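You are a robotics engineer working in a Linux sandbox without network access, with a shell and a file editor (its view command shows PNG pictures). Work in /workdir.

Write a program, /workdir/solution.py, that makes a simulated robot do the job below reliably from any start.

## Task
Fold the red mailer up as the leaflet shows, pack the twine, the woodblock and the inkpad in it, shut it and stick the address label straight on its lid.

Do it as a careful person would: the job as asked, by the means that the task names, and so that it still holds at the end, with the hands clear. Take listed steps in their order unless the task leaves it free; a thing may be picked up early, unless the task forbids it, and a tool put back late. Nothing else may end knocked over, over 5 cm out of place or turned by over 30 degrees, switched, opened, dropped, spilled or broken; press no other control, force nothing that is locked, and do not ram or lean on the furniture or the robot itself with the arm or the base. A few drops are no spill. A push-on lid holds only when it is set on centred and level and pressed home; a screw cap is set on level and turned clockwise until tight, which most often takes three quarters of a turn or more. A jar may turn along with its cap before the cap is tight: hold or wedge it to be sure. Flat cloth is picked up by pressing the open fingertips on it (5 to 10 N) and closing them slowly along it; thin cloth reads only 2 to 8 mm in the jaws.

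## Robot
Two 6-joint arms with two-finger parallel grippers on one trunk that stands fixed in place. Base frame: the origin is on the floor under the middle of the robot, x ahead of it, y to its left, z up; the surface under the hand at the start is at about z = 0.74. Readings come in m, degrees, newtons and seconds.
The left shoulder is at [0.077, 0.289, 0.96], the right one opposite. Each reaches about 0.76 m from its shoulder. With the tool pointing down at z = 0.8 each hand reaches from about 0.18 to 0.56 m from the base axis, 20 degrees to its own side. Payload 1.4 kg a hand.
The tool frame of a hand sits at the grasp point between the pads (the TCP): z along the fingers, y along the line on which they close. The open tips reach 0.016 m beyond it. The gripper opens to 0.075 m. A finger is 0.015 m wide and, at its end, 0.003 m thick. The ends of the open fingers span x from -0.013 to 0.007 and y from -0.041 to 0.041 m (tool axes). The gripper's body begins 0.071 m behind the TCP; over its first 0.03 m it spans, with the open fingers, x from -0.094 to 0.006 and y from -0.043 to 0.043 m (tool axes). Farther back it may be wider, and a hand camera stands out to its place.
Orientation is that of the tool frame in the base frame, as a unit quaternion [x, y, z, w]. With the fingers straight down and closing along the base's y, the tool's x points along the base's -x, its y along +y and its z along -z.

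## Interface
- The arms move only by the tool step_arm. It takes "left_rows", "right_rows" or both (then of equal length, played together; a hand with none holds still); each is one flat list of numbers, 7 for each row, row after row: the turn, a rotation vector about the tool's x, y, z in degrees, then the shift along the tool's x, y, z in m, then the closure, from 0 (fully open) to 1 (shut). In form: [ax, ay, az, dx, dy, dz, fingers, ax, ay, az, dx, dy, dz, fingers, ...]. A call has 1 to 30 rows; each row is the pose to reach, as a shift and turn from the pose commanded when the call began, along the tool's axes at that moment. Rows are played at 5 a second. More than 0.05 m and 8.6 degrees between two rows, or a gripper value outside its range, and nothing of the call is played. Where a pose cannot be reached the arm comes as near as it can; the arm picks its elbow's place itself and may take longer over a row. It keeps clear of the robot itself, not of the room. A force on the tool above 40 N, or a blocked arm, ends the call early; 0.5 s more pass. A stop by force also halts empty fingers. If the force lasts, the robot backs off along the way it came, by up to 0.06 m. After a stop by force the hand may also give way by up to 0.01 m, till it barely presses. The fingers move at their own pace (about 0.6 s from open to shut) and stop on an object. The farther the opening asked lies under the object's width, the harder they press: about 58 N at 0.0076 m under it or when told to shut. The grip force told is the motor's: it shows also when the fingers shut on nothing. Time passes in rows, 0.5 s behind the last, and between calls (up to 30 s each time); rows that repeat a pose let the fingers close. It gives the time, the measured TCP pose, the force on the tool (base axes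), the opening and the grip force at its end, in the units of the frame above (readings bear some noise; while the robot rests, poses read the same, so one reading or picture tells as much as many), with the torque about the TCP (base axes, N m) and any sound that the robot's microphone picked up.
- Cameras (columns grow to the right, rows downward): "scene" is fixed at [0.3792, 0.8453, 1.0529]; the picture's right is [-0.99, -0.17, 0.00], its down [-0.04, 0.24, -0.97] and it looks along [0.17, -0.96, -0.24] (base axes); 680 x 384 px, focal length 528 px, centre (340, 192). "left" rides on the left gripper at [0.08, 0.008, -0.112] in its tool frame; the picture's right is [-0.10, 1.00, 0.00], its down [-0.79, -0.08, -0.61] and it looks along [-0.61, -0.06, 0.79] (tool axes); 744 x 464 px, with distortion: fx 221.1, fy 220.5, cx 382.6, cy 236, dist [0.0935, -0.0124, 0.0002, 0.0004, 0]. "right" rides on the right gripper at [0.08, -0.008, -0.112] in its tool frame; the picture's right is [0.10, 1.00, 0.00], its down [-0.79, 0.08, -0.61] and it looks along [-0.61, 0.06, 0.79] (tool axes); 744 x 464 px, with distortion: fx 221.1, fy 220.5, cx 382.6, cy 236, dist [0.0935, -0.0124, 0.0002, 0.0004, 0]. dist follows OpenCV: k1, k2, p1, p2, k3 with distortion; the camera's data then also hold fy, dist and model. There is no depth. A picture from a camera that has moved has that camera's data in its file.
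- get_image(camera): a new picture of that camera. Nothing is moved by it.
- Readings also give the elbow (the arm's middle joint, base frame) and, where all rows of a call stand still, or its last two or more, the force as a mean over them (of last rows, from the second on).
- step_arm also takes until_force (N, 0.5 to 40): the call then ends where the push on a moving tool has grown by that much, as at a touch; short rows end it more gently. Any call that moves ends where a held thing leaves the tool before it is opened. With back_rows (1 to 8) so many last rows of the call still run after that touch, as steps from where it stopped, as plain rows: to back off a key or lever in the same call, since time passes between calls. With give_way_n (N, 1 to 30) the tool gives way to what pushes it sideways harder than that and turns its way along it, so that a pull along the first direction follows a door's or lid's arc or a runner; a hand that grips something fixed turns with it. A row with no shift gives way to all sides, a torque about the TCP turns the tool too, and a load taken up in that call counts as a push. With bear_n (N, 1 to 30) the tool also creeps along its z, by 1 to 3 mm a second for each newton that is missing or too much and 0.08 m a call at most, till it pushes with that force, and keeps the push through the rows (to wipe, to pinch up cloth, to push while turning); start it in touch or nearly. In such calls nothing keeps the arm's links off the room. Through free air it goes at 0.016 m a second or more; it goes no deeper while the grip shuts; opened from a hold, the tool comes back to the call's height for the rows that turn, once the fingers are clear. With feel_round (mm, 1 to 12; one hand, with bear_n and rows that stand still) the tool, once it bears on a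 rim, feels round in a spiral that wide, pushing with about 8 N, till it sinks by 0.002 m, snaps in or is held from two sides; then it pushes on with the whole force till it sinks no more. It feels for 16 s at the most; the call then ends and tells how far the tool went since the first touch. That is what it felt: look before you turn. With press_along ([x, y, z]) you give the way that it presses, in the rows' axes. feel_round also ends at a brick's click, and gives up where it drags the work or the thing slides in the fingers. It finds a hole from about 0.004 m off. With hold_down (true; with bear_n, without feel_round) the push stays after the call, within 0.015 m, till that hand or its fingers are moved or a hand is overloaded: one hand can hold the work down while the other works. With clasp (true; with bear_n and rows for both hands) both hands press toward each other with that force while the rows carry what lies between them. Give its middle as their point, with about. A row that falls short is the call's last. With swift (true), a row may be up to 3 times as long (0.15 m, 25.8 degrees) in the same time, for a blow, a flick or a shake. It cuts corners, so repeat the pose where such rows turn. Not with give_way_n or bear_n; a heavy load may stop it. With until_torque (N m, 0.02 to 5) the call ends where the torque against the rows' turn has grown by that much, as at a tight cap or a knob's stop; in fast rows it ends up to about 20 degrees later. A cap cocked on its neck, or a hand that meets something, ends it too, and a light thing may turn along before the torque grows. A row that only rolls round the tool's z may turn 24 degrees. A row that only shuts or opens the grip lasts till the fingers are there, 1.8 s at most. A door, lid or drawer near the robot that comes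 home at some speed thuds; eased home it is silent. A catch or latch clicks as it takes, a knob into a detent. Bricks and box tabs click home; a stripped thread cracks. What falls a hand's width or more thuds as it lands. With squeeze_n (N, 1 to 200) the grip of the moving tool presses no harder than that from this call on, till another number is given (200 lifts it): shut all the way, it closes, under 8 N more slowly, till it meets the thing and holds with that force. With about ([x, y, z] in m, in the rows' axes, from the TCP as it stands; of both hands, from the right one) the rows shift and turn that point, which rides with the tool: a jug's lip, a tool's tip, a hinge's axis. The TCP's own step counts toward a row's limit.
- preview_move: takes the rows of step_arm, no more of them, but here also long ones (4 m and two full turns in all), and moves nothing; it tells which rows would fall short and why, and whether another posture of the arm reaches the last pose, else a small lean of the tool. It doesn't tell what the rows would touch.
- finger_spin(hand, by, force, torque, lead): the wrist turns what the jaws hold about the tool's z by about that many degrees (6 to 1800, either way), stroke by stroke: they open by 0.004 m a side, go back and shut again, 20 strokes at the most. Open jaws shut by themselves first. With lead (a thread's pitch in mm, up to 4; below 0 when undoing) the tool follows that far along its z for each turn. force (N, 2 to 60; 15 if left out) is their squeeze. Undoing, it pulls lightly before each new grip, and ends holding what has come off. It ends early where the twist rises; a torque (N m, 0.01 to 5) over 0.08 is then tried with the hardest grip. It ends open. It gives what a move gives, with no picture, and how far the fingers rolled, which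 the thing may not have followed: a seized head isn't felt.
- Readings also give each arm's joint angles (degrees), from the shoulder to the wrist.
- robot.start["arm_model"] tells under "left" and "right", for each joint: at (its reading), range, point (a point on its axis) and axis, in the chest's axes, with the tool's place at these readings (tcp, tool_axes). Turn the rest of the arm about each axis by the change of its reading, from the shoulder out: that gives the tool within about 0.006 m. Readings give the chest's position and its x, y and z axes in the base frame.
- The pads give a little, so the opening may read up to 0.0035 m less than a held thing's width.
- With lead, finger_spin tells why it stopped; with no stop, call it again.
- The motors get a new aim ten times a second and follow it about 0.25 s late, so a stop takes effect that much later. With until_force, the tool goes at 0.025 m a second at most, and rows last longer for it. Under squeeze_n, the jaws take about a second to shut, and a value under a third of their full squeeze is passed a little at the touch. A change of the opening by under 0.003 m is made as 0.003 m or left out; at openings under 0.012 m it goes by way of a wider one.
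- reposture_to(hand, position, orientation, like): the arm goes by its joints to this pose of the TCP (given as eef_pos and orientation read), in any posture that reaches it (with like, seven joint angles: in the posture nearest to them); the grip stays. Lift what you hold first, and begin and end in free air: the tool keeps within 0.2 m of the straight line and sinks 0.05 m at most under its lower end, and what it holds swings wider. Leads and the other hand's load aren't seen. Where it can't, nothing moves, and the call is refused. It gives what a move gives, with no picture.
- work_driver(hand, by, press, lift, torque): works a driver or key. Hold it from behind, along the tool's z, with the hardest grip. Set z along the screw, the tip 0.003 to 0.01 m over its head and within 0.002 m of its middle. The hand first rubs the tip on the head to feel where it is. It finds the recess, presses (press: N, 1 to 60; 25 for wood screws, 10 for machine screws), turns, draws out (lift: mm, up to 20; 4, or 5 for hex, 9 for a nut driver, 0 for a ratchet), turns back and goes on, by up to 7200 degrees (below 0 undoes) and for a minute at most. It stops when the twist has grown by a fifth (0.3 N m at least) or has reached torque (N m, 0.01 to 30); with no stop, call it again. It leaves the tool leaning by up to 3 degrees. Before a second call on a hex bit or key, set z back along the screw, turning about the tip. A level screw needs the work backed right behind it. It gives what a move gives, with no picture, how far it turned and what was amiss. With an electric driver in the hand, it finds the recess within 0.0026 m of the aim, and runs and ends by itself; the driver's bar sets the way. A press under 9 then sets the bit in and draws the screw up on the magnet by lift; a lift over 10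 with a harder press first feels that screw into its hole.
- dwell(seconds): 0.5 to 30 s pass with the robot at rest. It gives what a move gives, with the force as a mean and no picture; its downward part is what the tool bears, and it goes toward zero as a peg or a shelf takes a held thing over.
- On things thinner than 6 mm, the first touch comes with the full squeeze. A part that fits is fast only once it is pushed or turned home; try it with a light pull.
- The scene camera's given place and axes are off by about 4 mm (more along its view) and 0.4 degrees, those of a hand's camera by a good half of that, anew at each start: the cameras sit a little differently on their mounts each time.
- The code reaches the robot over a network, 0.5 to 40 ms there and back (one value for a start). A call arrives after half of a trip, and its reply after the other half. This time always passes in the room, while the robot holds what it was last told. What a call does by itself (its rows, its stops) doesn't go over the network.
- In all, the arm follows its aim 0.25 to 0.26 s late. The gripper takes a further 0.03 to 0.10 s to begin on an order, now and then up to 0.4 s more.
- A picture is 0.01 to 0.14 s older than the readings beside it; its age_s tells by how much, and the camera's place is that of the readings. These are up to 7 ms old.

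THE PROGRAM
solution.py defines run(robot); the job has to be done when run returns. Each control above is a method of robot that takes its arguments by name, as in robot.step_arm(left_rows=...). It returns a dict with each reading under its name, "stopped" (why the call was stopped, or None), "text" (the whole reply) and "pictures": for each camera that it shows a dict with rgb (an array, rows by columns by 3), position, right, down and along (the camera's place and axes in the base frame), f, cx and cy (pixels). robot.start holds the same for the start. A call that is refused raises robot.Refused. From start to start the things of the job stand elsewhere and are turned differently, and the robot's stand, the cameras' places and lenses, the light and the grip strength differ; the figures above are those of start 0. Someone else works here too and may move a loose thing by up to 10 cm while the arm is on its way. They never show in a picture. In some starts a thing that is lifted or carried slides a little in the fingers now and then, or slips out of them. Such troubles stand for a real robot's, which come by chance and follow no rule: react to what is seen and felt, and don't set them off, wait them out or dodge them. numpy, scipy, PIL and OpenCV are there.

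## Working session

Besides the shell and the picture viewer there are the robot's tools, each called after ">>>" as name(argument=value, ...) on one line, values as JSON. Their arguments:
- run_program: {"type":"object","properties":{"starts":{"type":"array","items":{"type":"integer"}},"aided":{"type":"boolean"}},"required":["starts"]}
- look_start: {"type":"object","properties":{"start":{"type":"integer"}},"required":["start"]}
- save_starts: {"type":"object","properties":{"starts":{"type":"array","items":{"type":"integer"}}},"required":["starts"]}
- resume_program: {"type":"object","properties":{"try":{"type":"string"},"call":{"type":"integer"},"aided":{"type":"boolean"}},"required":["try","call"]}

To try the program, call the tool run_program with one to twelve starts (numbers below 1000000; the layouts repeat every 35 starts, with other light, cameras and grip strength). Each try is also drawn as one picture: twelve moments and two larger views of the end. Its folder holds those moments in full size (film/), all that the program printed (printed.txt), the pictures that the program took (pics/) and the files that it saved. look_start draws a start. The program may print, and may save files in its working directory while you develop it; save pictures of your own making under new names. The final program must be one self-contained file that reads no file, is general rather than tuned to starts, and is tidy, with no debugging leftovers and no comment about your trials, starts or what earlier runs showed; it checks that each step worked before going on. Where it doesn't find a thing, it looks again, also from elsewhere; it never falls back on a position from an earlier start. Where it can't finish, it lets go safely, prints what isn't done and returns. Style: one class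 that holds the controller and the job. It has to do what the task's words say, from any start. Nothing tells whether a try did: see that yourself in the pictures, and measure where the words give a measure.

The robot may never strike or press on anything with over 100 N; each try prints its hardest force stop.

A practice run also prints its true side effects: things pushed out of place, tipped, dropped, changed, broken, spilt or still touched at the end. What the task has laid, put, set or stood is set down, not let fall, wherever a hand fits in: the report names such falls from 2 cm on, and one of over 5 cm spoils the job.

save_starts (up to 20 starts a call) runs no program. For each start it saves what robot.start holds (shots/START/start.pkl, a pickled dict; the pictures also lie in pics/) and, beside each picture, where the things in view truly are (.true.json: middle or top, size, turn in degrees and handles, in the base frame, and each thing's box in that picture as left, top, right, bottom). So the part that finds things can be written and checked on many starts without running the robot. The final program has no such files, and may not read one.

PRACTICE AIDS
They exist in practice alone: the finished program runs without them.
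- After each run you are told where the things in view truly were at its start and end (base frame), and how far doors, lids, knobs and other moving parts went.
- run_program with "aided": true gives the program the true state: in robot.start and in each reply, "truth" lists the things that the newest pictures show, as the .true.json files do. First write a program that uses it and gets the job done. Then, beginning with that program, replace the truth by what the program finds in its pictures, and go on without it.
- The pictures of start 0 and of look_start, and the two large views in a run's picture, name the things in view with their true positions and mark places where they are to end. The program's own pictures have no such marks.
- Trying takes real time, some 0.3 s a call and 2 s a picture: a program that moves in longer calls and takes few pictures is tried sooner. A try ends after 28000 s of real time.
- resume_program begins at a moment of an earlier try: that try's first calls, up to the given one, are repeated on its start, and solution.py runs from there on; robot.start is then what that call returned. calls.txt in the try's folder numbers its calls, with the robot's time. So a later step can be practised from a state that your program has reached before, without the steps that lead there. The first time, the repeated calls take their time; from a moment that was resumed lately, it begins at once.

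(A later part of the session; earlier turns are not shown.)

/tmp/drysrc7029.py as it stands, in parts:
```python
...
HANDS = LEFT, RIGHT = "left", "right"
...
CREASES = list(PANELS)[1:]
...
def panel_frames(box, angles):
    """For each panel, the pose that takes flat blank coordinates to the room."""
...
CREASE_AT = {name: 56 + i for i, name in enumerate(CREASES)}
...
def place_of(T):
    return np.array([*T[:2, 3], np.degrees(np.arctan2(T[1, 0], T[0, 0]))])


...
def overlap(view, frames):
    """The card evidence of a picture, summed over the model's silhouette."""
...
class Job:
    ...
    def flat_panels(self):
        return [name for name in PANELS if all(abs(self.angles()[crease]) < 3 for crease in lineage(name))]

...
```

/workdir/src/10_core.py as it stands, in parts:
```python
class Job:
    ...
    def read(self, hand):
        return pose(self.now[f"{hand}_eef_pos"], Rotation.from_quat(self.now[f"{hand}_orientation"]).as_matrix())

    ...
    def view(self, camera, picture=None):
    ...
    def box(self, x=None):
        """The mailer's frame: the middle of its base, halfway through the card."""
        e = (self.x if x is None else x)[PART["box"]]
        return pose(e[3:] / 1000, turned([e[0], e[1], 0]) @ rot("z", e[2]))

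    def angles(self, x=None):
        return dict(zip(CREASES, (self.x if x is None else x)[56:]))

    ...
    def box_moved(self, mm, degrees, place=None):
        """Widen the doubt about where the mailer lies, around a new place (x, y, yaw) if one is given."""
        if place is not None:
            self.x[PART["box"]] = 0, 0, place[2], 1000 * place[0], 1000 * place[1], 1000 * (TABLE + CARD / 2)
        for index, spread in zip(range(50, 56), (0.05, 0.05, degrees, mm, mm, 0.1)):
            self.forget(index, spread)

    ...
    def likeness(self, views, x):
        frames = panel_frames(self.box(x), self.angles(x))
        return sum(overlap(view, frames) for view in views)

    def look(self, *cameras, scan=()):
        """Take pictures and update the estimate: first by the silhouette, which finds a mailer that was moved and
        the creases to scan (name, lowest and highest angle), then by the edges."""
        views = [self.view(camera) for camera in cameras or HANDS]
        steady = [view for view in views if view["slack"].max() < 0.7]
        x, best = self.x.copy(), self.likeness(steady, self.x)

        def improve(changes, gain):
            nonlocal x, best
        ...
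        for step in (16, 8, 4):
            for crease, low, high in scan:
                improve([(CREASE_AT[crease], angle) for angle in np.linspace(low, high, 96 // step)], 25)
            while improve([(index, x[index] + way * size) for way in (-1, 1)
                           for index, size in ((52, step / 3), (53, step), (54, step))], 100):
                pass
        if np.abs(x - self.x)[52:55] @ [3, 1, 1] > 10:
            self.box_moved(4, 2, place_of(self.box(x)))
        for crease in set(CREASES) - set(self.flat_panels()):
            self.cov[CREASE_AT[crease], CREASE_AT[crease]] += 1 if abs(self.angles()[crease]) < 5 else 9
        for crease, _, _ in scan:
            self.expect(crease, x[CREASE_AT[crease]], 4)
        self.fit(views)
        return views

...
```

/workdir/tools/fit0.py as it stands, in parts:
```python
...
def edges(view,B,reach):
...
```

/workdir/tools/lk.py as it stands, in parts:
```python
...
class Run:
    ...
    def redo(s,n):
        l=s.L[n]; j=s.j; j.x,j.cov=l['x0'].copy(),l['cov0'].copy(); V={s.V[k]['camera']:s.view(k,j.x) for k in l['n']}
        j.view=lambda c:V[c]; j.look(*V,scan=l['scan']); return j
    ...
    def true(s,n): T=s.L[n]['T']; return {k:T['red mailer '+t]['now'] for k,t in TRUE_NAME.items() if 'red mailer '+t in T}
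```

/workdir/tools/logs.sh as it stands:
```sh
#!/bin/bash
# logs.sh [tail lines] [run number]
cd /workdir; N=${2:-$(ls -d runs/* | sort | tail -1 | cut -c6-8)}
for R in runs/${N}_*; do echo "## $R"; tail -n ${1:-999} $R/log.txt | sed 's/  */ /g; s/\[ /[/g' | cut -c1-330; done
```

```bash
cd /workdir && tools/logs.sh | cut -c1-200
```

```text
## runs/052_start18
[0] ===== 0 find the things real 0
[58] gauged: |box [412 -105 -5 0] 
[58] seen twine 1.13 [252 165] err [-4 -1] 0 z749 tilt0
[58] seen woodblock 1.36 [304 248] err [-5 -1] 3 z749 tilt0
[58] seen inkpad 0.82 [527 220] err [-5 -6] -15 z749 tilt0
[58] seen label 1.10 [516 -418] err [-1 9] 1 z815 tilt0
[66] ===== 1 lay the blank ready real 62
[66] site [430 -30 6] 0.025
[66] site [430 15 -80] 0.023
[66] site [440 -40 -100] 0.025
[66] site [430 -45 -100] 0.018
[72] seen twine 0.68 [253 169] err [-3 3] 0 z749 tilt0
[72] aside twine [490 300] room 0.053 ease 0.026 80 0 90
[78] seen twine 0.63 [253 166] err [-3 0] 0 z749 tilt0
[82] gripped: |l [-176 255 7] F[-2 1 0] g45.2/55
[89] down: |l [49 406 6] F[0 0 5] g45.2/56
[93] seen inkpad 0.84 [531 232] err [-1 6] -2 z749 tilt0
[93] aside inkpad [550 235] room 0.053 ease 0.037 270 0 -90
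[99] seen inkpad 0.85 [528 229] err [-4 3] -1 z749 tilt0
[102] gripped: |l [93 342 7] F[-1 0 -0] g32.8/56
 !![106] stopped in row 1 (left hand): the held thing left the tool; settle<put_down<set_as
[107] down: |l [114 351 13] F[-5 -1 11] g27.3/0
[114] look#27 lay_ready<chain<experi err [-4 2 1] 
[127] slid: |box [429 -41 4 0] |l [81 269 -0] F[-4 -3 7] g0.0/29 |r [-99 55 2] F[-4 -5 6] g0.0/43
[128] look#30 slide<lay_ready<chain< err [-3 2 0] 
[130] ===== 2 loosen the front wall real 114
[148] held: front 24 |r [29 -78 11] F[-0 -9 18] g53.8/10
[150] pried: front 8 |r [29 -87 30] F[4 4 -2] g74.9/0
[153] look#37 loosen_front<chain<exp err [-3 2 0] front 8/8
[155] ===== 3 raise the back wall real 138
[159] look#39 hold_down<raise_back<c err [-3 2 0] 
[162] look#41 hold_down<raise_back<c err [-3 3 1] 
[174] held: tuck 26 |l [-35 241 8] F[-2 10 8] g51.9/5
[175] pried: tuck 9 |l [-35 251 31] F[4 -3 -1] g74.9/0
[178] look#43 raise_back<chain<exper err [-3 4 1] tuck 9/9
[180] under: |l [-1 253 10] F[4 3 -1] g27.7/0
[183] grip: back 10 lid 10 tuck 20 |l [1 241 75] F[-2 -1 0] g2.0/57
[189] up: back 97 lid 5 tuck -21 |box [425 -37 7 0] 
[192] look#45 raise_back<chain<exper err [-3 3 0] back 46/47
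[206] held: back 148 lid 2 tuck -3 Lbe -26 Rbe -26 |box [430 -48 4 0] |l [-2 11 17] F[0 5 15] g0.0/42
[208] look#47 overfold<raise_back<ch err [-4 2 0] back 83/83
[210] look#49 hold_down<overfold<rai err [-4 2 -0] 
[214] look#51 hold_down<overfold<rai err [-4 2 -0] 
[225] held: back 157 Lbe -57 Rbe -57 |box [430 -68 4 0] |l [-1 2 12] F[1 6 20] g0.0/42
[227] look#53 overfold<raise_back<ch err [-4 2 0] back 91/91 Lbe -11/-27 Rbe -11/-27
[229] ===== 4 raise the front wall real 220
[242] look#55 hold_down<raise_front< err [-3 1 0] Lbe -13/-27
[245] look#57 hold_down<raise_front< err [-2 1 0] Lbe -19/-27
[247] under: back 90 Lbe -27 |r [23 -93 11] F[6 -5 1] g28.1/0
[249] lifted: front 59 |box [431 -62 8 0] |r [28 -58 50] F[5 -5 -2] g28.5/2
[251] look#59 raise_front<chain<expe err [-4 1 0] front 25/27
[261] held: front 53 back 85 |box [408 0 29 0] |r [21 -14 14] F[0 0 -1] g0.0/44
[263] look#61 overfold<raise_front<c err [-10 -37 -18] front 77/53 Lfe -11/-1 Rfe -10/0
[265] look#63 hold_down<overfold<rai err [-6 -32 -13] front 81/53 Lfe -11/-1 Rfe -10/0
[268] look#65 hold_down<overfold<rai err [-5 -31 -14] front 81/53 Lfe -11/-1 Rfe -10/0
 !![275] right hand out of reach, : row 5 (row 5: the arm would meet the other arm; short by 0.005 m and 1.0 degrees) overfold<raise_front<c
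[279] held: |box [383 36 34 0] |r [22 -11 6] F[1 0 -1] g0.0/44
[281] look#67 overfold<raise_front<c err [-8 -43 -18] front 78/53 Lfe -12/-1 Rfe -10/0
[283] look#69 hold_down<overfold<rai err [-3 -38 -15] front 81/53 Lfe -12/-1 Rfe -10/0
 !![287] left hand out of reach, : row 6 (row 6: the arm would meet the robot's body; short by 0.006 m and 1.0 degrees) press<hold_down<overfo
[287] look#71 hold_down<overfold<rai err [-5 -29 -13] front 80/53 Lfe -13/-1 Rfe -10/0
 !![293] right hand out of reach, : row 5 (row 5: the arm would meet the other arm; short by 0.005 m and 2.0 degrees) overfold<raise_front<c
[298] held: back 84 |box [351 70 39 0] |r [22 -11 7] F[1 0 -1] g0.0/43
[300] look#73 overfold<raise_front<c err [-3 -38 -15] front 79/53 Lfe -11/-1 Rfe -10/0
[302] look#75 hold_down<overfold<rai err [-1 -37 -15] front 82/53 Lfe -12/-1 Rfe -10/0
 !![303] left hand out of reach, : row 1 (row 1: the arm would meet the robot's body; short by 0.015 m and 0.0 degrees) press<hold_down<overfo
 !![303] left hand out of reach, : row 1 (row 1: the arm would meet the robot's body; short by 0.017 m and 1.0 degrees) press<hold_down<overfo
 !![304] left hand out of reach, : row 1 (row 1: the arm would meet the robot's body; short by 0.017 m and 1.0 degrees) press<hold_down<overfo
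[304] EXC Trouble('the left hand is held up on its way') ['hold_down: self.press(hand, self.at(*station), 22)', 'press: self.go(hand, raised(tip, 0.012))', 'go: raise Trouble(f"the {hand} hand is held
[304] END real 301: front 53 back 84 Lbe -27 
 rel twi [255 86 9] -37 t0 woo [80 166 9] 38 t0 ink [261 -4 9] -127 t0 add [-184 -491 75] -104 t0
## runs/052_start25
[0] ===== 0 find the things real 0
[59] gauged: |box [436 1 -109 0] 
[59] seen twine 0.53 [378 253] err [-2 -0] 0 z749 tilt0
[62] seen twine 0.69 [379 252] err [-1 -1] 0 z749 tilt0
[62] seen woodblock 1.06 [508 268] err [-3 -5] 1 z749 tilt0
[62] seen inkpad 0.60 [486 337] err [-2 -3] -6 z749 tilt0
[62] seen label 1.36 [410 -366] err [-2 0] 0 z815 tilt0
[70] ===== 1 lay the blank ready real 66
[70] site [430 0 6] 0.023
[70] site [430 90 -80] 0.017
[70] site [440 -40 -100] 0.025
[70] site [440 -45 -100] 0.018
[75] seen twine 0.69 [379 251] err [-1 -2] 0 z749 tilt0
[75] aside twine [330 360] room 0.052 ease 0.058 20 0 90
[78] seen twine 0.65 [379 252] err [-1 -1] 0 z749 tilt0
[81] gripped: |l [-222 -135 7] F[1 -1 -0] g45.5/58
[85] seen twine 0.63 [376 252] err [-3 -2] 0 z749 tilt0
[86] seen twine 0.61 [378 252] err [-1 -2] 0 z749 tilt0
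[88] seen twine 0.38 [379 252] err [-0 -2] 0 z749 tilt0
[90] seen twine 0.67 [376 250] err [-3 -4] 0 z749 tilt0
[92] seen twine 0.62 [377 252] err [-2 -2] 0 z749 tilt0
[94] seen twine 0.44 [781 146] err [402 -108] 0 z749 tilt0
[97] seen twine 0.31 [542 121] err [163 -133] 0 z749 tilt0
[97] EXC Trouble('the twine is not to be seen') ['lay_ready: self.set_aside(name, np.minimum(room, blank_gap(self.box(), ', 'set_aside: self.locate(name)', 'locate: raise Trouble(f"the {name} is not t
[97] END real 95: 
 rel twi [-221 -136 9] 3 t0 woo [-282 -18 9] 118 t0 ink [-337 -61 9] 13 t0 add [355 97 75] 35 t0
## runs/052_start3
[0] ===== 0 find the things real 0
[57] gauged: |box [359 -118 -93 0] 
[57] seen twine 1.17 [276 142] err [2 -11] 0 z749 tilt0
[57] seen woodblock 1.01 [402 196] err [1 -11] -4 z749 tilt0
[57] seen inkpad 1.12 [561 105] err [-1 -10] 8 z749 tilt0
[57] seen label 0.77 [490 -400] err [1 -3] -1 z815 tilt0
[64] ===== 1 lay the blank ready real 61
[64] site [430 -30 6] 0.025
[64] site [440 45 -80] 0.021
[64] site [440 -40 -100] 0.025
[64] site [420 -75 -105] 0.015
[73] seen woodblock 0.74 [401 203] err [0 -4] -1 z749 tilt0
[73] aside woodblock [555 255] room 0.053 ease 0.062 180 0 90
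[75] seen woodblock 0.69 [402 204] err [1 -3] -1 z749 tilt0
[79] gripped: |l [-330 25 7] F[-0 -1 1] g35.1/56
[91] down: |l [-384 175 7] F[-1 -7 6] g34.9/56
[97] seen twine 0.69 [273 148] err [-1 -5] 0 z749 tilt0
[97] aside twine [290 255] room 0.052 ease 0.045 80 0 -90
[100] seen twine 0.65 [273 148] err [-1 -5] 0 z749 tilt0
[102] gripped: |l [-262 -101 9] F[0 1 0] g45.4/56
[111] down: |l [-374 -89 8] F[2 -1 20] g45.4/55
[118] seen inkpad 0.86 [564 110] err [2 -5] -1 z749 tilt0
[118] aside inkpad [610 150] room 0.052 ease 0.076 270 24 -30
[120] seen inkpad 0.82 [564 109] err [2 -6] -1 z749 tilt0
[124] gripped: |l [-241 194 7] F[-0 0 0] g33.0/56
[129] down: |l [-285 236 6] F[-2 -5 4] g32.9/56
[135] look#29 lay_ready<chain<experi err [-1 -3 -0] 
[153] slid: |box [406 -42 -12 0] |l [-255 -9 1] F[3 6 7] g0.0/34 |r [-17 125 2] F[3 -6 6] g0.0/40
[154] look#32 slide<lay_ready<chain< err [-1 -4 -0] 
[160] slid: |box [427 -30 4 0] |l [-106 59 1] F[-4 4 4] g0.0/34 |r [145 -31 1] F[-7 -6 10] g0.0/40
[160] look#35 slide<lay_ready<chain< err [-1 -5 0] 
[162] ===== 2 loosen the front wall real 149
[165] look#38 hold_down<loosen_front err [-0 -4 0] 
[168] look#40 hold_down<loosen_front err [0 -4 0] 
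 !![178] stopped in row 1 (right hand): the held thing left the tool; pry<loosen_front<chain
[183] held: front 6 |r [27 -77 9] F[-2 -7 19] g53.4/0
[184] pried: |r [27 -82 28] F[-1 0 -1] g75.0/0
[188] look#42 loosen_front<chain<exp err [0 -5 -0] front 7/6
[189] ===== 3 raise the back wall real 175
[193] look#44 hold_down<raise_back<c err [0 -5 -0] 
[197] look#46 hold_down<raise_back<c err [-0 -4 -0] 
[210] held: tuck 27 |box [426 -26 5 0] |l [-35 241 9] F[3 6 19] g53.9/8
[212] pried: tuck 10 |l [-35 252 30] F[2 -1 -2] g74.8/0
[214] look#48 raise_back<chain<exper err [1 -4 -0] tuck 10/10
[217] under: |l [0 257 10] F[0 1 2] g28.1/0
[220] grip: back 10 lid 10 tuck 22 |l [1 242 74] F[-2 -2 -0] g1.9/57
[226] up: back 80 lid 33 tuck -31 |box [423 -24 8 0] 
[229] look#50 raise_back<chain<exper err [1 -5 -1] back 42/38 lid 2/16 tuck 2/-10
[242] held: back 75 lid 15 |box [430 -91 4 0] |l [1 14 14] F[-1 0 -1] g0.0/44
[244] look#52 overfold<raise_back<ch err [1 -6 -0] back 70/65 lid 7/15 tuck -1/-10
[247] look#54 hold_down<overfold<rai err [-1 -6 -0] 
[252] look#56 hold_down<overfold<rai err [-0 -4 0] 
[263] held: back 148 lid 14 tuck -10 Lbe -28 Rbe -28 |box [431 -100 4 0] |l [-4 15 14] F[0 7 20] g0.0/44
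[265] look#58 overfold<raise_back<ch err [-0 -5 -1] back 86/87
[267] look#60 hold_down<overfold<rai err [-1 -6 -1] 
[271] look#62 hold_down<overfold<rai err [-0 -5 0] 
[282] held: back 151 Lbe -38 Rbe -38 |box [433 -115 5 0] |l [-4 8 12] F[-0 4 23] g0.0/44
[284] look#64 overfold<raise_back<ch err [1 -6 0] back 91/91
[286] ===== 4 raise the front wall real 280
[305] look#66 hold_down<raise_front< err [-0 -6 -1] 
[310] look#68 hold_down<raise_front< err [1 -6 -1] 
 !![312] stopped in row 7 (right hand): the force on the tool passed its limit at 40 N ; slip_under<raise_front
[312] under: back 85 lid 15 Lbe -14 |r [21 -109 11] F[-4 0 1] g28.1/0
[315] lifted: front 39 Louter 4 |box [437 -94 15 4] |r [31 -58 48] F[5 -4 -4] g28.3/1
[317] look#70 raise_front<chain<expe err [-4 -26 -10] front 9/15
[320] look#72 hold_down<raise_front< err [1 -26 -10] front 7/15
[325] look#74 hold_down<raise_front< err [1 -4 -1] 
[328] under: front 15 Louter 0 |box [436 -93 15 0] |r [23 -95 10] F[6 -7 4] g28.1/0
[330] lifted: front 64 |box [437 -89 17 0] |r [25 -58 47] F[5 -6 -2] g28.3/2
[332] look#76 raise_front<chain<expe err [1 -5 -1] front 13/30
[333] REACH right [-3 89 14 97 46 -25] -16.986405526372973 rows_to<raise_front<ch
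[333] EXC Trouble('the right arm cannot reach that far') ['experiment: def experiment(j): j.chain()', 'raise_front: self.go(RIGHT, self.at([22, -130, 30], 0, 0, 45), 0.028)', 'go: if self.move(hand, *
[333] END real 342: front 30 back 83 lid 15 Lbe -15 
 rel twi [-40 373 9] 70 t0 woo [214 295 9] -106 t0 ink [236 184 9] 44 t0 add [-40 -312 75] -115 t0
```

```bash
cd /workdir && cat src/25_goods.py src/27_site.py
```

```text
    # ------------------------------------------------------------------ handling the goods

    @staticmethod
    def hold(place, turn, lean, level=TABLE):
        """The fingertip pose that holds one of the goods at a place."""
        return placed(place, level + 0.013) @ pose(R=hand_axes(turn, lean)) @ pose([0.002, 0, 0.005])

    def best_hold(self, name, place, leans, turns=None):
        """The room that the best way to hold a thing at a place leaves, with its turn and lean."""
        width, own_turns, _, _ = GOODS[name]
        ways = [(turn, lean) for turn in turns or own_turns for lean in leans]
        tips = [self.hold(place, *way) for way in ways]
        room = np.minimum(self.ease(LEFT, tips, width + 0.024, (name, "table", *self.flat_panels())),
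                          self.ease(LEFT, [raised(tip, 0.04) for tip in tips], width + 0.024, (name, "table")))
        best = np.argmax(room.clip(None, 0.025) + 0.1 * room - [0.0001 * lean for _, lean in ways])
        return room[best], *ways[best]

    def flat_panels(self):
        return [name for name in PANELS if all(abs(self.angles()[crease]) < 3 for crease in lineage(name))]

    def drag(self, name):
        """Bear on a thing that cannot be gripped where it lies and draw it toward where the left hand works best."""
        spot = placed(self.things[name], TABLE + 0.018)[:3, 3]
        way = unit((np.array([0.4, 0.22, 0]) - spot) * [1, 1, 0])
        tips = [pose(spot + 0.004 * way, hand_axes(heading, lean, tilt))
                for heading in range(-150, 151, 30) for tilt in (-50, -35, 0, 35, 50) for lean in (-15, 10)]
        ease = {hand: np.minimum(*(self.ease(hand, [pose(far * way) @ tip for tip in tips], 0,
                                             (name, "table", "arm", *self.flat_panels())) for far in (0, 0.08)))
                for hand in HANDS}
        hand = max(HANDS, key=lambda hand: ease[hand].max())
        tip = tips[np.argmax(ease[hand].clip(None, 0.03) - [0.02 * tip[2, 2] for tip in tips])]
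        self.park(OTHER[hand])
        self.press(hand, tip, 5)
        self.move(hand, self.pushing(hand, pose(0.07 * way) @ tip, 2 * way - 5 * UP), speed=0.05)
        self.lift(hand, height=0.04)
        self.things[name][:2] += 0.065 * way[:2]
        self.park(RIGHT)

    def pick_up(self, name, turn, lean):
        """Grip a thing, after a last look from just above it, and lift it. Returns whether it is in the hand."""
        width, gap = GOODS[name][0], min(GOODS[name][0] + 0.028, OPEN)
        self.go(LEFT, self.hold(self.things[name], turn, lean) @ pose([0, 0, -0.05]), gap)
        likeness, place = find_thing(self.view(LEFT), name, self.things[name], 0.03)
        self.seen(name, likeness, place)  # dev
        change = wrap(place[2] - self.things[name][2], GOODS[name][1][1]) * (name != "twine")
        if likeness < 0.6 or abs(change) > 25:
            return False
        self.things[name] = np.array([*place[:2], self.things[name][2] + change])
        tip = self.hold(self.things[name], turn, lean)
        self.move(LEFT, tip @ pose([0, 0, -0.02]), raised(tip, 0.003), speed=0.1)
        self.settle(LEFT, tip)
        self.fingers(LEFT, width - 0.007)
        self.say('gripped', hands=[LEFT])  # dev
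        self.move(LEFT, raised(tip, 0.035), speed=0.1, carrying=True)
        return self.holds(name)

    def holds(self, name):
        return abs(self.now["left_finger_gap"] - GOODS[name][0]) < 0.0055 and self.now["left_grip_force"] > 8

    def put_down(self, name, tip, height):
        """Lower a thing that is held over a pose, let go of it and draw the fingers back."""
        if self.move(LEFT, tip @ pose([0, 0, -0.014]), speed=0.1, carrying=True):
            self.settle(LEFT, raised(tip, 0.008))
            self.move(LEFT, raised(self.aim(LEFT), -0.011), speed=0.04)
        self.say('down', hands=[LEFT])  # dev
        self.move(LEFT, (None, GOODS[name][0] + 0.007), None, self.aim(LEFT) @ pose([0, 0, -height]), speed=0.12)

    def carry(self, name, goal):
        """Take a thing in the hand to a pose. Returns whether it is still held."""
        way = self.route(LEFT, goal, GOODS[name][0], but=[name], load=(-0.01, 0.028))
        return self.move(LEFT, *way, speed=0.2, carrying=True) and self.holds(name)

    def set_aside(self, name, room):
        """Move a thing to a handy spot of the table. room: for each map cell, how far it is from where it must not be."""
        for other in GOODS:
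            if other != name:
                room = np.minimum(room, np.linalg.norm(MAP[..., :2] - self.things[other][:2], axis=-1) - 0.035)
        reach = np.linalg.norm(MAP - arm_base(LEFT) * [1, 1, 0] - TABLE * UP, axis=-1)
        room = np.min([room, self.map["edge"] + 0.02, self.map["low"] - 0.03, MAP[..., 0] - 0.19, 0.68 - reach,
                       MAP[..., 1] + 0.1], axis=0)
        for _ in range(6):
            self.locate(name)
            merit = room.clip(None, 0.052) - 0.03 * np.linalg.norm(MAP[..., :2] - self.things[name][:2], axis=-1)
            spot = MAP[np.unravel_index((merit - 0.15 * (np.abs(reach - 0.38) - 0.1).clip(0)).argmax(), merit.shape)]
            goal = (*spot[:2], 0)
            ways = [(self.best_hold(name, self.things[name], [lean]), self.best_hold(name, goal, [lean], range(-90, 91, 30)))
                    for lean in (0, 12, 24, 36)]
            (ease, turn, lean), (_, heading, _) = max(ways, key=lambda way: min(way[0][0], way[1][0], 0.015))
            self.note('aside', name, spot[:2] * 1000, 'room %.3f ease %.3f' % (map_value(room, spot), ease), turn, lean, heading)  # dev
            if ease < 0.004:
                self.drag(name)
                continue
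            tip = self.hold(goal, heading, lean)
            if self.pick_up(name, turn, lean) and self.carry(name, tip @ pose([0, 0, -0.045])):
                self.put_down(name, tip, 0.05)
                self.things[name] = np.array([*spot[:2], heading - turn])
                return
            self.let_go(LEFT, OPEN, 0.02)
            self.things[name][:2] = self.tip(LEFT)[:2, 3]
        raise Trouble(f"the {name} could not be moved")

    def packed(self, name):
        """Whether a thing is seen lying in the mailer."""
        self.go(LEFT, self.at([0, -10, 105], 90, 40), OPEN)
        self.box_moved(3, 1.5)
        likeness, place = find_thing(self.look()[0], name, self.box()[:3, 3], 0.075, TABLE + CARD)
        self.seen(name, likeness, place)  # dev
        if likeness > 0.6 and (np.abs(apply(inv(self.box()), [*place[:2], TABLE])[:2]) < [0.07, 0.045]).all():
            self.things[name] = place
            return True
        return False

    def pack(self, name):
        _, _, (x, y), lean = GOODS[name]
        self.mirror = 1
        self.park(RIGHT)

        def slot():
            return self.hold(place_of(self.box() @ pose([x / 1000, y / 1000, 0])), 90, lean, TABLE + CARD)

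        for _ in range(6):
            self.locate(name)
            ease, turn, _ = self.best_hold(name, self.things[name], [lean])
            self.note('pack', name, 'ease %.3f' % ease, turn)  # dev
            if ease < 0.004:
                beside = apply(inv(self.box()), MAP)
                self.set_aside(name, np.maximum(np.abs(beside[..., 0]) - 0.13, -beside[..., 1] - 0.1))
                continue
            if self.pick_up(name, turn, lean) and self.carry(name, slot() @ pose([0, 0, -0.1])):
                self.box_moved(2, 1)
                self.look()
                self.move(LEFT, slot() @ pose([0, 0, -0.08]), speed=0.1, carrying=True)
                self.put_down(name, slot(), 0.1)
            else:
                self.let_go(LEFT, OPEN, 0.02)
                self.things[name][:2] = self.tip(LEFT)[:2, 3]
            if self.packed(name):
                return
        raise Trouble(f"the {name} could not be packed")

    # ------------------------------------------------------------------ laying the blank ready

    def card_room(self, box, outline, shifts=np.zeros((1, 3))):
        """How far an outline of the mailer stays from fixed things, at a pose and shifted from it."""
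        rim = apply(box, outline) + shifts[:, None]
        feeder = block_gap(np.concatenate([rim, 0 * rim[..., :1]], -1), *self.blocks["feeder"])
        return np.minimum(feeder, map_value(self.map["low"], rim)).min(1)

    def site_balls(self, place, poses):
        return np.array([arm_balls(hand, self.at(*station, placed(place)), 0.02)
                         for hand in HANDS for station in poses[hand]])

    def choose_site(self, usual, poses, outline, supports):
        """The place near the usual one that leaves the hands room for some poses and the mailer on the table."""
        best = -np.inf, None
        shifts = [np.array([x, y, yaw]) for x in np.arange(-0.02, 0.045, 0.01) for y in np.arange(-0.09, 0.17, 0.015)
                  for yaw in (-15, -10, -5, 0, 5, 10)]
        for cost, shift in sorted((np.linalg.norm(shift * [0.2, 0.08, 0.0006]), tuple(shift)) for shift in shifts):
            place = np.add(usual, shift)
            box = placed(place)
            room = min(0.025, self.card_room(box, outline)[0],
                       map_value(self.map["edge"], apply(box, np.c_[supports, np.zeros(len(supports))] / 1000)).min())
            if room - cost > best[0]:
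                room = min(room, *(gaps.min() for gaps in self.room_gaps(self.site_balls(place, poses)).values()))
            if room - cost > best[0]:
                room = min(room, *(0.002 * self.margin(hand, self.at(*station, box))
                                   for hand in HANDS for station in poses[hand]))
            if room - cost > best[0]:
                best = room - cost, place
        self.note('site', best[1] * [1000, 1000, 1], '%.3f' % best[0])  # dev
        return best[1]

    def plan_slide(self, goal):
        """Poses of the flat blank, in small steps to a place, that keep it on the table and off other things."""
        start = place_of(self.box())
        first, last = (apply(placed(place), HUB) for place in (start, goal))
        shifts, short = ground_grid((0, 0), 0.12, 0.015, 0).reshape(-1, 3), wrap(goal[2] - start[2])
        goods = np.array([placed(self.things[name])[:3, 3] for name in GOODS])
        plans = []
        for turn in [short] + [short - 360 * np.sign(short)] * int(abs(short) > 140):
            count = int(max(abs(turn) / 10, np.linalg.norm(last - first) / 0.03)) + 1
            path, merits, shift = [], [], np.zeros(3)
            for i in range(1, count + 1):
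                hub = first + (last - first) * i / count
                box = placed([*hub[:2], start[2] + turn * i / count], TABLE + CARD / 2) @ pose(-HUB)
                room = np.min([self.card_room(box, FLAT, shifts), map_value(self.map["edge"], hub + shifts) - 0.06,
                               0.1 - np.abs(hub[0] + shifts[:, 0] - 0.42)], axis=0)
                merit = (room.clip(None, 0.025) + 0.15 * blank_gap(box, goods - shifts[:, None]).clip(-0.02, 0.045).sum(1)
                         - 0.03 * np.linalg.norm(shifts, axis=1) - 0.04 * np.linalg.norm(shifts - shift, axis=1)
                         - (np.linalg.norm(shifts, axis=1) > 0.04 * (count - i) + 1e-6))
                shift = shifts[merit.argmax()]
                path.append(pose(shift) @ box)
                merits.append(merit.max())
            plans.append((min(merits) + np.mean(merits) - 0.0001 * abs(turn), path))
        return max(plans, key=lambda plan: plan[0])[1]

    def slide(self, path, spots):
        """Bear on two spots of the mailer and slide it along as many of some poses as both hands can follow."""
        path = [self.box(), *path]

        def bearing(hand, point):
            out = (point - arm_base(hand))[:2]
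            lean = np.clip(170 * (np.linalg.norm(out) - 0.4), -8, 35)
            return pose(point, rot(np.cross([*unit(out), 0], UP), lean) @ hand_axes(-15 * SIDE[hand], 0, -8 * SIDE[hand]))

        tracks = {hand: [] for hand in HANDS}
        for hand in HANDS:
            for spot in spots:
                track = []
                for box in path[:11]:
                    tip = bearing(hand, apply(box, np.divide(spot, 1000)))
                    balls = arm_balls(hand, tip, 0)
                    if (map_value(self.map["edge"], tip[:3, 3]) < 0.025 or arm_angles(hand, tip @ pose(-TIP))[1] < 12
                            or min(gaps.min() for gaps in self.room_gaps(balls).values()) < 0.015):
                        break
                    track.append((tip, balls))
                tracks[hand].append(track)
        best = 0, None
        for left in tracks[LEFT]:
            for right in tracks[RIGHT]:
                pairs = []
                for (a, own), (b, other) in zip(left, right):
                    if a[1, 3] - b[1, 3] < 0.08 or ball_gap(own, other).min() < 0.035:
                        break
                    pairs.append((a, b))
                if len(pairs) > 1:
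                    a, b = (tip[:3, 3] for tip in pairs[0])
                    merit = (len(pairs) - 1) * min(np.linalg.norm(a - b), 0.26) - 0.1 * abs(a[0] + b[0] - 0.8)
                    best = max(best, (merit + 1, pairs), key=lambda entry: entry[0])
        if best[1] is None:
            raise Trouble("the hands cannot both reach the mailer")
        strokes = {}
        for hand, tips in zip(HANDS, zip(*best[1])):
            if ball_gap(arm_balls(hand, tips[0], 0), arm_balls(OTHER[hand], self.tip(OTHER[hand]), 0)).min() < 0.04:
                self.park(OTHER[hand])
            self.go(hand, raised(tips[0], 0.015))
            strokes[hand] = [raised(tips[0], -0.002), self.pushing(hand, tips[0], -7 * UP), None]
            strokes[hand] += [self.pushing(hand, b, 4 * unit(b[:3, 3] - a[:3, 3] + 1e-6) - 7 * UP)
                              for a, b in zip(tips, tips[1:])]
        for stations in strokes.values():
            moving = [stations[1], *stations[3:]]
            stations[3:] = [blend(a, b, t) for a, b in zip(moving, moving[1:]) for t in (1 / 3, 2 / 3, 1)]
        self.play(strokes)
        self.say('slid', hands=HANDS)  # dev
        self.lift(*HANDS, height=0.06)
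        self.box_moved(10, 4, place_of(path[len(best[1]) - 1]))
        self.look(*HANDS, "scene")

    def lies_at(self, place):
        miss = place_of(self.box()) - place
        return np.hypot(*miss[:2]) < 0.012 and abs(wrap(miss[2])) < 4

    def lay_ready(self):
        """Choose where to fold, clear the goods out of the way and slide the blank there."""
        self.sites = {name: self.choose_site(*site) for name, site in SITES.items()}
        boxes = [placed(place) for place in self.sites.values()]
        boxes = [blend(a, b, t) for a, b in zip(boxes, boxes[1:-1]) for t in np.linspace(0, 1, 7)]
        flaps = [np.linalg.norm((np.abs(apply(inv(box), MAP)[..., :2]) - [0.212, 0.06]).clip(0), axis=-1) for box in boxes]
        balls = np.concatenate([self.site_balls(self.sites[name], site[1]) for name, site in SITES.items()]).reshape(-1, 4)
        low = [np.linalg.norm(MAP[..., :2] - (x, y), axis=-1) - r for x, y, z, r in balls if z - r < TABLE + 0.026]
        room = np.min([blank_gap(box, MAP) for box in self.plan_slide(self.sites["walls"])] + flaps + low, axis=0)
        for name in sorted(GOODS, key=lambda name: map_value(room, self.things[name])):
            if map_value(room, self.things[name]) < 0.036:
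                self.set_aside(name, np.minimum(room, blank_gap(self.box(), MAP)))
        self.park(LEFT)
        self.box_moved(2, 1)
        self.look(*HANDS, "scene")
        for _ in range(9):
            if self.lies_at(self.sites["walls"]):
                return
            self.slide(self.plan_slide(self.sites["walls"]), BLANK_SPOTS)
        raise Trouble("the blank would not slide into place")
```

```bash
cd /workdir && cat src/03_things.py src/04_table.py src/20_survey.py
```

```text
def oblong(width, depth, y=0.0):
    return (np.array([(-1, -1), (1, -1), (1, 1), (-1, 1)]) * [width / 2, depth / 2] + [0, y]) / 1000


def oval(width, depth, turn=0.0):
    return cos_sin(np.arange(0, 360, 20)).T * [width, depth] / 2000 @ rot("z", turn)[:2, :2].T


# What the things look like: height, colour around them, colour of their sides, and the shapes on top.
WOOD, SLATE, RED = (215, 175, 128), (62, 65, 72), (160, 50, 45)
LABEL = [(oblong(60, 80), (242, 242, 242)), (oblong(42, 14, -25), (150, 150, 150))]
THINGS = {
    "twine": (0.018, WOOD, (140, 95, 25), [(oval(47, 47), (240, 238, 232)), (oval(8, 8), (70, 65, 60))]),
    "woodblock": (0.018, WOOD, (115, 82, 50), [(oblong(50, 36), (250, 222, 170)), (oval(40, 10, 22), (135, 148, 100))]),
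    "inkpad": (0.018, WOOD, (50, 70, 55), [(oblong(33, 33), (75, 135, 105))]),
    "label": (0.075, SLATE, SLATE, [(oblong(80, 70, 40), SLATE), *LABEL]),
    "stuck label": (0.0, RED, RED, LABEL),
}

# The goods: width between the fingers, turns at which they can be gripped, slot in the mailer (mm), the hand's lean.
GOODS = {
    "twine": (0.047, range(0, 360, 20), (18, 23), 36),
    "woodblock": (0.036, (0, 180), (-30, -10), 24),
    "inkpad": (0.034, (0, 90, 180, 270), (24, -23), 18),
}


def placed(place, z=TABLE):
    """The level frame at a place (x, y, yaw)."""
    return pose([place[0], place[1], z], rot("z", place[2]))


def place_of(T):
    return np.array([*T[:2, 3], np.degrees(np.arctan2(T[1, 0], T[0, 0]))])


def ground_grid(centre, half, step, z):
    """Points of a level square; columns run along x and rows along y."""
    run = np.arange(-round(half / step), round(half / step) + 1) * step
    x, y = np.meshgrid(centre[0] + run, centre[1] + run)
    return np.stack([x, y, np.full_like(x, z)], -1)


def paint(image, corners, colour):
    cv2.fillConvexPoly(image, cv2.convexHull((np.clip(corners, -3e4, 3e4) * 16).astype(np.int32)), colour, 8, 4)


def stencil(shapes, half, step, ground):
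    """A small picture of convex shapes (outline, colour), laid out like a ground grid."""
    size = 2 * round(half / step) + 1
    image = np.full((4 * size, 4 * size, len(ground)), ground, np.float32)
    for outline, colour in shapes:
        paint(image, outline / step * 4 + 2 * size - 0.5, colour)
    return cv2.resize(image, (size, size), interpolation=cv2.INTER_AREA)


def disc(radius):
    return cv2.getStructuringElement(cv2.MORPH_ELLIPSE, (2 * round(radius) + 1,) * 2)


def yellowness(rgb):
    return (rgb[..., 1] - rgb[..., 2]) / (rgb[..., 1] + rgb[..., 2] + 12)


def is_wood(rgb):
    return (np.abs(yellowness(rgb) - 0.19) < 0.115) & (np.abs(redness(rgb) - 0.1) < 0.1) & (rgb[..., 0] > 95)


def is_paper(rgb):
    return (rgb.min(-1) > 120) & (rgb.min(-1) > 0.8 * rgb.max(-1))


def robot_mask(rgb):
    """1 on and around large dark grey patches, such as the arms."""
    grey = (rgb.max(-1) < 125) & (yellowness(rgb) < 0.08) & (redness(rgb) < 0.22)
    return cv2.dilate(cv2.erode(grey.astype(np.uint8), disc(2)), disc(7))


def card_evidence(rgb):
    """1 where the card shows, -1 where the table shows, 0 where something else may hide the card."""
    return is_card(rgb).astype(np.float32) - is_wood(rgb)


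def straighten(view):
    """Evidence for the card's inner and its deeper red outer face, in small pictures without the lens's distortion,
    with their focal length and centre."""
    focal, centre = (350, (225, 128)) if view["camera"] == "scene" else (110, (160, 110))
    x, y = np.meshgrid(*(np.arange(-c, c + 1) / focal for c in centre))
    rgb = sample(view["rgb"], project(view, apply(view["pose"], np.stack([x, y, np.ones_like(x)], -1))))
    outside = is_card(rgb) * ((redness(rgb) - 0.475) * 10).clip(-0.5, 0.5)
    return (card_evidence(rgb) - outside.clip(0), card_evidence(rgb) + outside.clip(None, 0)), focal, centre


def overlap(view, frames):
    """The card evidence of a picture, summed over the model's silhouette."""
    evidence, focal, centre = view["straight"]
    mask = np.zeros(evidence[0].shape, np.uint8)
    seen = {name: inv(view["pose"]) @ frame for name, frame in frames.items()}
    faces = [(PANELS[name][3] @ T[:3, :2].T + T[:3, 3], T[:3, 2] @ T[:3, 3] > 0) for name, T in seen.items()]
    for corners, outside in sorted(faces, key=lambda face: (face[1], -np.linalg.norm(face[0].mean(0)))):
        ahead = corners[:, 2] > 0.01
        if not ahead.all():
            cuts = [a + (b - a) * (0.01 - a[2]) / (b[2] - a[2]) for a in corners[ahead] for b in corners[~ahead]]
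            corners = np.array([*corners[ahead], *cuts])
        if len(corners):
            paint(mask, corners[:, :2] / corners[:, 2:] * focal + centre, 1 + int(outside))
    return float(evidence[0][mask == 1].sum() + evidence[1][mask == 2].sum())


def tones(rgb):
    """Brightness and hue, such that exposure and colour cast only add a constant."""
    return np.log(rgb + 40) @ np.float32([[1 / 3, 2.5, 0], [1 / 3, -2.5, 1.5], [1 / 3, 0, -1.5]])


def match_thing(view, name, centre, half, step, yaws, level=TABLE):
    """The best likeness (up to 1) of a thing in a picture within a square, and its place."""
    height, around, side, shapes = THINGS[name]
    eye, outline = view["pose"][:3, 3], shapes[0][0]
    around = around if level == TABLE else RED
    foot = (eye[:2] - centre[:2]) * height / (eye[2] - level)
    rim = 0.01
    size = np.linalg.norm(outline, axis=1).max() + rim
    grid = ground_grid(centre, half + size, step, level + height)
    seen = tones(sample(view["rgb"], project(view, grid)))
    best = -1.0, None
    for yaw in yaws:
        top = [(shape @ rot("z", yaw)[:2, :2].T, colour) for shape, colour in shapes]
        model = tones(stencil([(np.r_[top[0][0], top[0][0] + foot], side)] + top, size, step, around))
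        mask = cv2.dilate(stencil([(shape, 1) for shape, _ in top], size, step, (0,)).round(), disc(rim / step))
        mean, square = (cv2.filter2D(image, -1, mask / mask.sum()) for image in (seen, (seen ** 2).sum(-1)))
        model = (model - model[mask > 0].mean(0)) * mask[..., None]
        shared = sum(cv2.filter2D(seen[..., k], -1, model[..., k] / mask.sum()) for k in range(3))
        edge = slice(len(mask) // 2, -(len(mask) // 2))
        likeness = (2 * shared / (square - (mean ** 2).sum(-1) + (model ** 2).sum() / mask.sum()))[edge, edge]
        spot = np.unravel_index(likeness.argmax(), likeness.shape)
        if likeness[spot] > best[0]:
            best = float(likeness[spot]), np.array([*grid[edge, edge][spot][:2], yaw])
    return best


def find_thing(view, name, centre, half, level=TABLE):
    """Search a picture for a thing, coarsely and then finely. Gives the likeness and the place."""
    yaws, step = {"twine": ([0], 0.003), "woodblock": (range(0, 180, 20), 0.0025),
                  "inkpad": (range(0, 90, 15), 0.003)}.get(name, (range(0, 360, 15), 0.006))
    _, place = match_thing(view, name, centre, half, step, yaws, level)
    for turns, half, step in (((-12, -8, -4, 0, 4, 8, 12), 2 * step, step / 2), ((-2, -1, 0, 1, 2), step, step / 4)):
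        likeness, place = match_thing(view, name, place, half, step, place[2] + np.array(turns[:len(yaws) ** 2]), level)
    return likeness, place


def find_blank(views):
    """The flat blank's place, and the share of its area that speaks for it."""
    step, reach = 0.006, 0.31
    grid = ground_grid((0.45, 0.0), 0.6, step, TABLE + CARD)
    evidence = np.mean([card_evidence(sample(view["rgb"], project(view, grid))) for view in views], 0)
    best = -1.0, None
    for yaw in range(-180, 180, 5):
        turn = rot("z", yaw)[:2, :2]
        card = stencil([(panel[3] @ turn.T, 1) for panel in PANELS.values()], reach, step, (0,))
        share = cv2.filter2D(evidence, -1, (2 * card - cv2.dilate(card, disc(5))) / card.sum(), borderType=0)
        spot = np.unravel_index(share.argmax(), share.shape)
        if share[spot] > best[0]:
            best = float(share[spot]), np.array([*grid[spot][:2], yaw])
    return best


MAP_STEP = 0.005
MAP = ground_grid((0.5, -0.1), 0.65, MAP_STEP, TABLE)


def map_distance(mask):
    """For each cell of the map, how far away the marked cells are (below 0 among them)."""
    outside, inside = (cv2.distanceTransform(m.astype(np.uint8), cv2.DIST_L2, 5) for m in (~mask, mask))
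    return (MAP_STEP * (outside - inside)).clip(-1, 1)


def map_value(layer, points):
    cells = np.rint((np.asarray(points)[..., :2] - MAP[0, 0, :2]) / MAP_STEP).astype(int).clip(0, len(MAP) - 1)
    return layer[cells[..., 1], cells[..., 0]]


def map_table(views, inside, known):
    """Maps of how far each spot is from the table's edge, from anything lying on it, and from anything tall.

    inside: points that are surely on the table; known: cells under things that are kept track of elsewhere."""
    pictures = np.array([sample(view["rgb"], project(view, MAP)) for view in views])
    wood, card, seen = is_wood(pictures), is_card(pictures), pictures.max(-1) > 85
    warmth = np.log((pictures[..., 1] - pictures[..., 2]).clip(0) + 15)
    best = -np.inf, None
    for turn in np.arange(-60, 60.1, 2):
        total, edges = 0, []
        for normal in (cos_sin(turn), cos_sin(turn - 90)):
            shift = np.rint(2.4 * normal[::-1]).astype(int)
            inner, outer = (lambda a, s=s: np.roll(a, s * shift, (1, 2)) for s in (-1, 1))
            valid = inner(wood) & outer(seen & ~card)
            drop = ((inner(warmth) - outer(warmth)).clip(-0.3, 0.3) * valid).sum(0) / (valid.sum(0) + 1.5)
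            depth = MAP[..., :2] @ normal - (inside @ normal).min()
            near = (depth > -0.35) & (depth < -0.01)
            votes = np.bincount((-depth[near] / 0.01).astype(int), drop[near])
            total += votes.max()
            edges.append(depth + 0.01 * (votes.argmax() + 0.5))
        if total > best[0]:
            best = total, np.min(edges, 0)
    edge = best[1]
    covered = (wood.sum(0) < 0.15 * seen.sum(0)) & (edge > 0.02) & ~known
    tall = covered & (is_paper(pictures).sum(0) > 0.3 * seen.sum(0))
    low, tall = (cv2.morphologyEx(m.astype(np.uint8), cv2.MORPH_OPEN, disc(5)) > 0 for m in (covered, tall))
    return {"edge": edge, "low": map_distance(low), "tall": map_distance(tall)}



    # ------------------------------------------------------------------ finding things

    def watch(self, hand, spot, distance=0.15):
        """Take a picture of a spot with a hand's camera."""
        tips = [pose(spot, hand_axes(heading, lean)) @ pose([-0.02, 0, -distance])
                for heading in range(-150, 151, 30) for lean in (0, 20, 40, 55)]
        frames, now = panel_frames(self.box(), self.angles()), inv(self.tip(hand))
        eyes = [apply(tip, camera_mount(hand)[:3, 3] - TIP) for tip in tips]
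        cost = [0.00005 * np.linalg.norm(turn_of(now @ tip)) - 0.02 * unit(eye - spot)[2]
                + 0.02 * (first_hit(frames, eye, np.array([spot]))[1][0] < 0.9) for tip, eye in zip(tips, eyes)]
        self.go(hand, tips[np.argmax(self.ease(hand, tips, OPEN).clip(None, 0.03) - cost)], OPEN)
        return self.view(hand)

    def locate(self, name):
        """Look for a thing where it was last seen, and then all over its side of the table."""
        hand, z = LEFT if name in GOODS else RIGHT, TABLE + THINGS[name][0]
        spots = [(0.45, 0.2), (0.3, 0.15), (0.62, 0.2), (0.55, 0.0)] if name in GOODS else \
            [(0.45, -0.38), (0.28, -0.5), (0.6, -0.4), (0.12, -0.62)]
        for spot in [self.things[name][:2], *spots]:
            for distance, half in ((0.17, 0.17), (0.12, 0.06)):
                try:
                    likeness, place = find_thing(self.watch(hand, [*spot, z], distance), name, np.array(spot), half)
                except Trouble:
                    break
                self.seen(name, likeness, place)  # dev
                if likeness < 0.6 or map_value(self.map["edge"], place) < -0.06:
                    break
                if np.linalg.norm(place[:2] - spot) < 0.04 and likeness > 0.68:
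                    self.things[name] = place
                    return
                spot = place[:2]
        raise Trouble(f"the {name} is not to be seen")

    def survey(self):
        """Find the blank, gauge both arms against its outline, and map the table with what lies on it."""
        views = [self.view(camera, picture) for camera, picture in self.robot.start["pictures"].items()]
        self.box_moved(15, 5, (0.42, 0, 0))
        self.park(*HANDS)
        views += [self.view(camera) for camera in (*HANDS, "scene")]
        share, place = find_blank(views[-3:])
        if share < 0.4:
            views = [self.watch(hand, [0.42, 0.1 * SIDE[hand], TABLE], 0.22) for hand in HANDS]
            share, place = find_blank(views)
        if share < 0.4:
            raise Trouble("the flat mailer is not to be seen")
        self.box_moved(15, 5, place)
        self.fit(views[-3:], 32)
        middle = np.array([0.385, np.clip(place[1], -0.08, 0.06), TABLE])
        for hand in HANDS:
            for x, y, z, heading, lean, tilt in GAUGING:
                side = SIDE[hand]
                self.move(hand, pose(middle + [x, side * y, z], hand_axes(side * heading, lean, side * tilt)), None)
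                views.append(self.view(hand))
                self.fit(views[-1:], 20)
            self.park(hand)
        self.say('gauged')  # dev
        for view in views:
            view["pose"] = self.camera_pose(view, self.x)
        for name, centre in (*((name, (0.47, 0.15)) for name in GOODS), ("label", (0.38, -0.42))):
            finds = [find_thing(view, name, np.array(centre), 0.33) for view in views[:6]
                     if view["camera"] != (RIGHT if name in GOODS else LEFT)]
            support = [sum(max(likeness - 0.5, 0) for likeness, other in finds if np.hypot(*(other - place)[:2]) < 0.025)
                       for _, place in finds]
            self.things[name] = finds[np.argmax(support)][1]
            self.seen(name, max(support), self.things[name])  # dev
            if max(support) < 0.55:
                self.locate(name)
        feeder = placed(self.things["label"], TABLE + 0.0375) @ pose([0, 0.031, 0])
        self.blocks["feeder"] = feeder, np.array([0.06, 0.072, 0.038])
        known = (blank_gap(self.box(), MAP) < 0.02) | (np.linalg.norm(MAP - feeder[:3, 3], axis=-1) < 0.15)
        for name in GOODS:
            known |= np.linalg.norm(MAP[..., :2] - self.things[name][:2], axis=-1) < 0.05
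        self.map = map_table(views, np.array([self.box()[:2, 3], *(self.things[name][:2] for name in GOODS)]), known)
        self.show_map(views)  # dev
```

```bash
cd /workdir && sed -n 50,60p runs/052_start25/calls.txt | cut -c1-250
```

```text
50 82.1 s step_arm
51 83.2 s step_arm
52 84.9 s step_arm
53 85.0 s get_image
54 86.2 s step_arm
55 86.2 s get_image
56 88.2 s step_arm
57 88.2 s get_image
58 90.1 s step_arm
59 90.1 s get_image
60 92.1 s step_arm
```

```bash
cd /workdir && python3 - <<'EOF'
from tools.lk import *
import time
for name in ('052_start18','052_start3'):
    R=Run(name); out=[]
    for n,l in R.L.items():
        V=[R.view(k,l['x']) for k in l['n']]
        F=panel_frames(R.j.box(l['x']),R.j.angles(l['x']))
        o=[overlap(v,F) for v in V]; t=[np.maximum(*v['straight'][0]).clip(0).sum() for v in V]
        e=R.err(n,l['x']); out.append('%d:%s%s'%(n,'/'.join('%.2f'%(a/(b+1)) for a,b in zip(o,t)),'*' if abs(e[1])>10 else ''))
    print(name,' '.join(out))
t=time.time()
for i in range(100): R.j.likeness(V,l['x'])
print((time.time()-t)*10,'ms')
EOF
```

```text
052_start18 27:0.88/0.88/0.87 30:0.99/0.94/0.85 33:0.98/0.96 35:0.97/0.95 37:0.98/0.96 39:0.97/0.98 41:0.97/0.92 43:0.94/0.91 45:0.78/0.95 47:0.95/0.99 49:0.96/0.99 51:0.96/0.96 53:0.96/0.91 55:0.94/0.93 57:0.91/0.94 59:0.93/0.91 61:0.83/0.80* 63:0.84/0.81* 65:0.82/0.79* 67:0.88/0.82* 69:0.84/0.82* 71:0.84/0.82* 73:0.90/0.85* 75:0.87/0.85*
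052_start3 29:0.91/0.91/0.83 32:0.98/0.95/0.78 35:0.97/0.95/0.77 38:0.98/0.96 40:0.97/0.95 42:0.99/0.96 44:0.97/0.98 46:0.97/0.92 48:0.94/0.93 50:0.85/0.95 52:0.96/0.99 54:0.96/0.98 56:0.96/0.96 58:0.95/0.81 60:0.95/0.84 62:0.95/0.82 64:0.95/0.74 66:0.95/0.86 68:0.81/0.88 70:0.88/0.83* 72:0.89/0.83* 74:0.84/0.90 76:0.87/0.84
1.3503313064575195 ms
```

```bash
cd /workdir && python3 - <<'EOF'
import re
p='src/10_core.py'; s=open(p).read()
a=s.index('    def look(self, *cameras, scan=()):'); b=s.index('        for crease in set(CREASES) - set(self.flat_panels()):')
new='''    def climb(self, views, x, ranges, rounds):
        """Search some entries of an estimate (index: lowest and highest value) for the silhouette that fits best."""
        rng, index = np.random.default_rng(0), list(ranges)
        low, high = np.reshape(list(ranges.values()), (-1, 2)).T
        best = self.likeness(views, x)
        for size in np.geomspace(0.5, 0.015, rounds * len(index)):
            trial = x.copy()
            step = size * (high - low) * rng.normal(size=len(index)) * rng.random(len(index)) ** 2
            trial[index] = np.clip(x[index] + step, low, high)
            score = self.likeness(views, trial)
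            if score > best + 3:
                x, best = trial, score
        return x, best

    def look(self, *cameras, scan=()):
        """Take pictures and update the estimate: first by the silhouette, which finds a mailer that was moved and
        the creases to scan (name, lowest and highest angle), then by the edges."""
        views = [self.view(camera) for camera in cameras or HANDS]
        steady = [view for view in views if view["slack"].max() < 0.7]
        creases = {CREASE_AT[crease]: limits for crease, *limits in scan}
        x, best = self.climb(steady, self.x, creases, 60)
        shifts = {index: (x[index] - far, x[index] + far) for index, far in ((52, 35), (53, 110), (54, 110))}
        moved, score = self.climb(steady, x, {**creases, **shifts}, 150)
        self.gain = score - best  # dev
        if score > best + 200 and np.abs(moved - x)[52:55] @ [3, 1, 1] > 10:
            x = moved
            self.box_moved(4, 2, place_of(self.box(x)))
'''
open(p,'w').write(s[:a]+new+s[b:])
EOF
python3 - <<'EOF'
import sys; sys.path.insert(0,'/workdir')
from tools.lk import *
import time
for name in ('052_start18','052_start3'):
    R=Run(name); out=[]; t=time.time()
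    for n,l in R.L.items():
        j=R.redo(n); A=R.true(n)
        out.append('%d:%s g%.0f %s'%(n,R.err(n,j.x),j.gain,' '.join('%s %.0f/%.0f'%(c[0],j.angles()[c[0]],A.get(c[0],-99)) for c in l['scan'])))
    print(name,(time.time()-t)/len(R.L),' | '.join(out))
EOF
```

```text
052_start18 1.115627149740855 27:[-4 2 1] g143  | 30:[-3 1 0] g1547  | 33:[-2 2 0] g34  | 35:[-2 2 0] g112  | 37:[-4 3 0] g286 front 9/8 | 39:[-3 2 1] g10  | 41:[-3 3 1] g30  | 43:[-3 4 1] g4 tuck 10/9 | 45:[-3 4 0] g41 back 46/47 | 47:[-4 2 -0] g1778 back 82/83 | 49:[-4 2 -0] g77  | 51:[-4 2 0] g21  | 53:[-3 2 0] g1466 back 91/91 | 55:[-3 1 0] g68  | 57:[-2 1 0] g711  | 59:[-3 3 1] g644 front 27/27 | 61:[-5 3 -0] g14502 front 40/53 | 63:[-4 3 -0] g3441  | 65:[-3 3 -0] g3805  | 67:[-4 1 -0] g15046 front 53/53 | 69:[-4 1 -0] g4033  | 71:[-4 1 -0] g4511  | 73:[-4 2 -0] g15519 front 53/53 | 75:[-3 1 -0] g2701 
052_start3 1.0168971704400105 29:[-1 -3 -0] g60  | 32:[-1 -4 -0] g8997  | 35:[-1 -5 0] g1400  | 38:[-0 -4 0] g373  | 40:[-0 -5 0] g125  | 42:[0 -5 -0] g84 front 7/6 | 44:[0 -5 -0] g147  | 46:[-0 -4 -0] g390  | 48:[1 -4 -0] g27 tuck 11/10 | 50:[1 -7 -2] g35 back 42/38 | 52:[-3 -6 -1] g866 back 68/65 | 54:[-1 -6 -0] g139  | 56:[21 38 19] g362  | 58:[0 -5 -0] g1503 back 86/87 | 60:[-1 -6 -1] g33  | 62:[1 -3 -0] g344  | 64:[1 -6 0] g2377 back 91/91 | 66:[0 -6 -1] g442  | 68:[1 -6 -1] g33  | 70:[-0 -6 0] g3136 front 15/15 | 72:[0 -6 -1] g2258  | 74:[1 -5 -1] g2387  | 76:[-2 -4 -1] g304 front 15/30
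```

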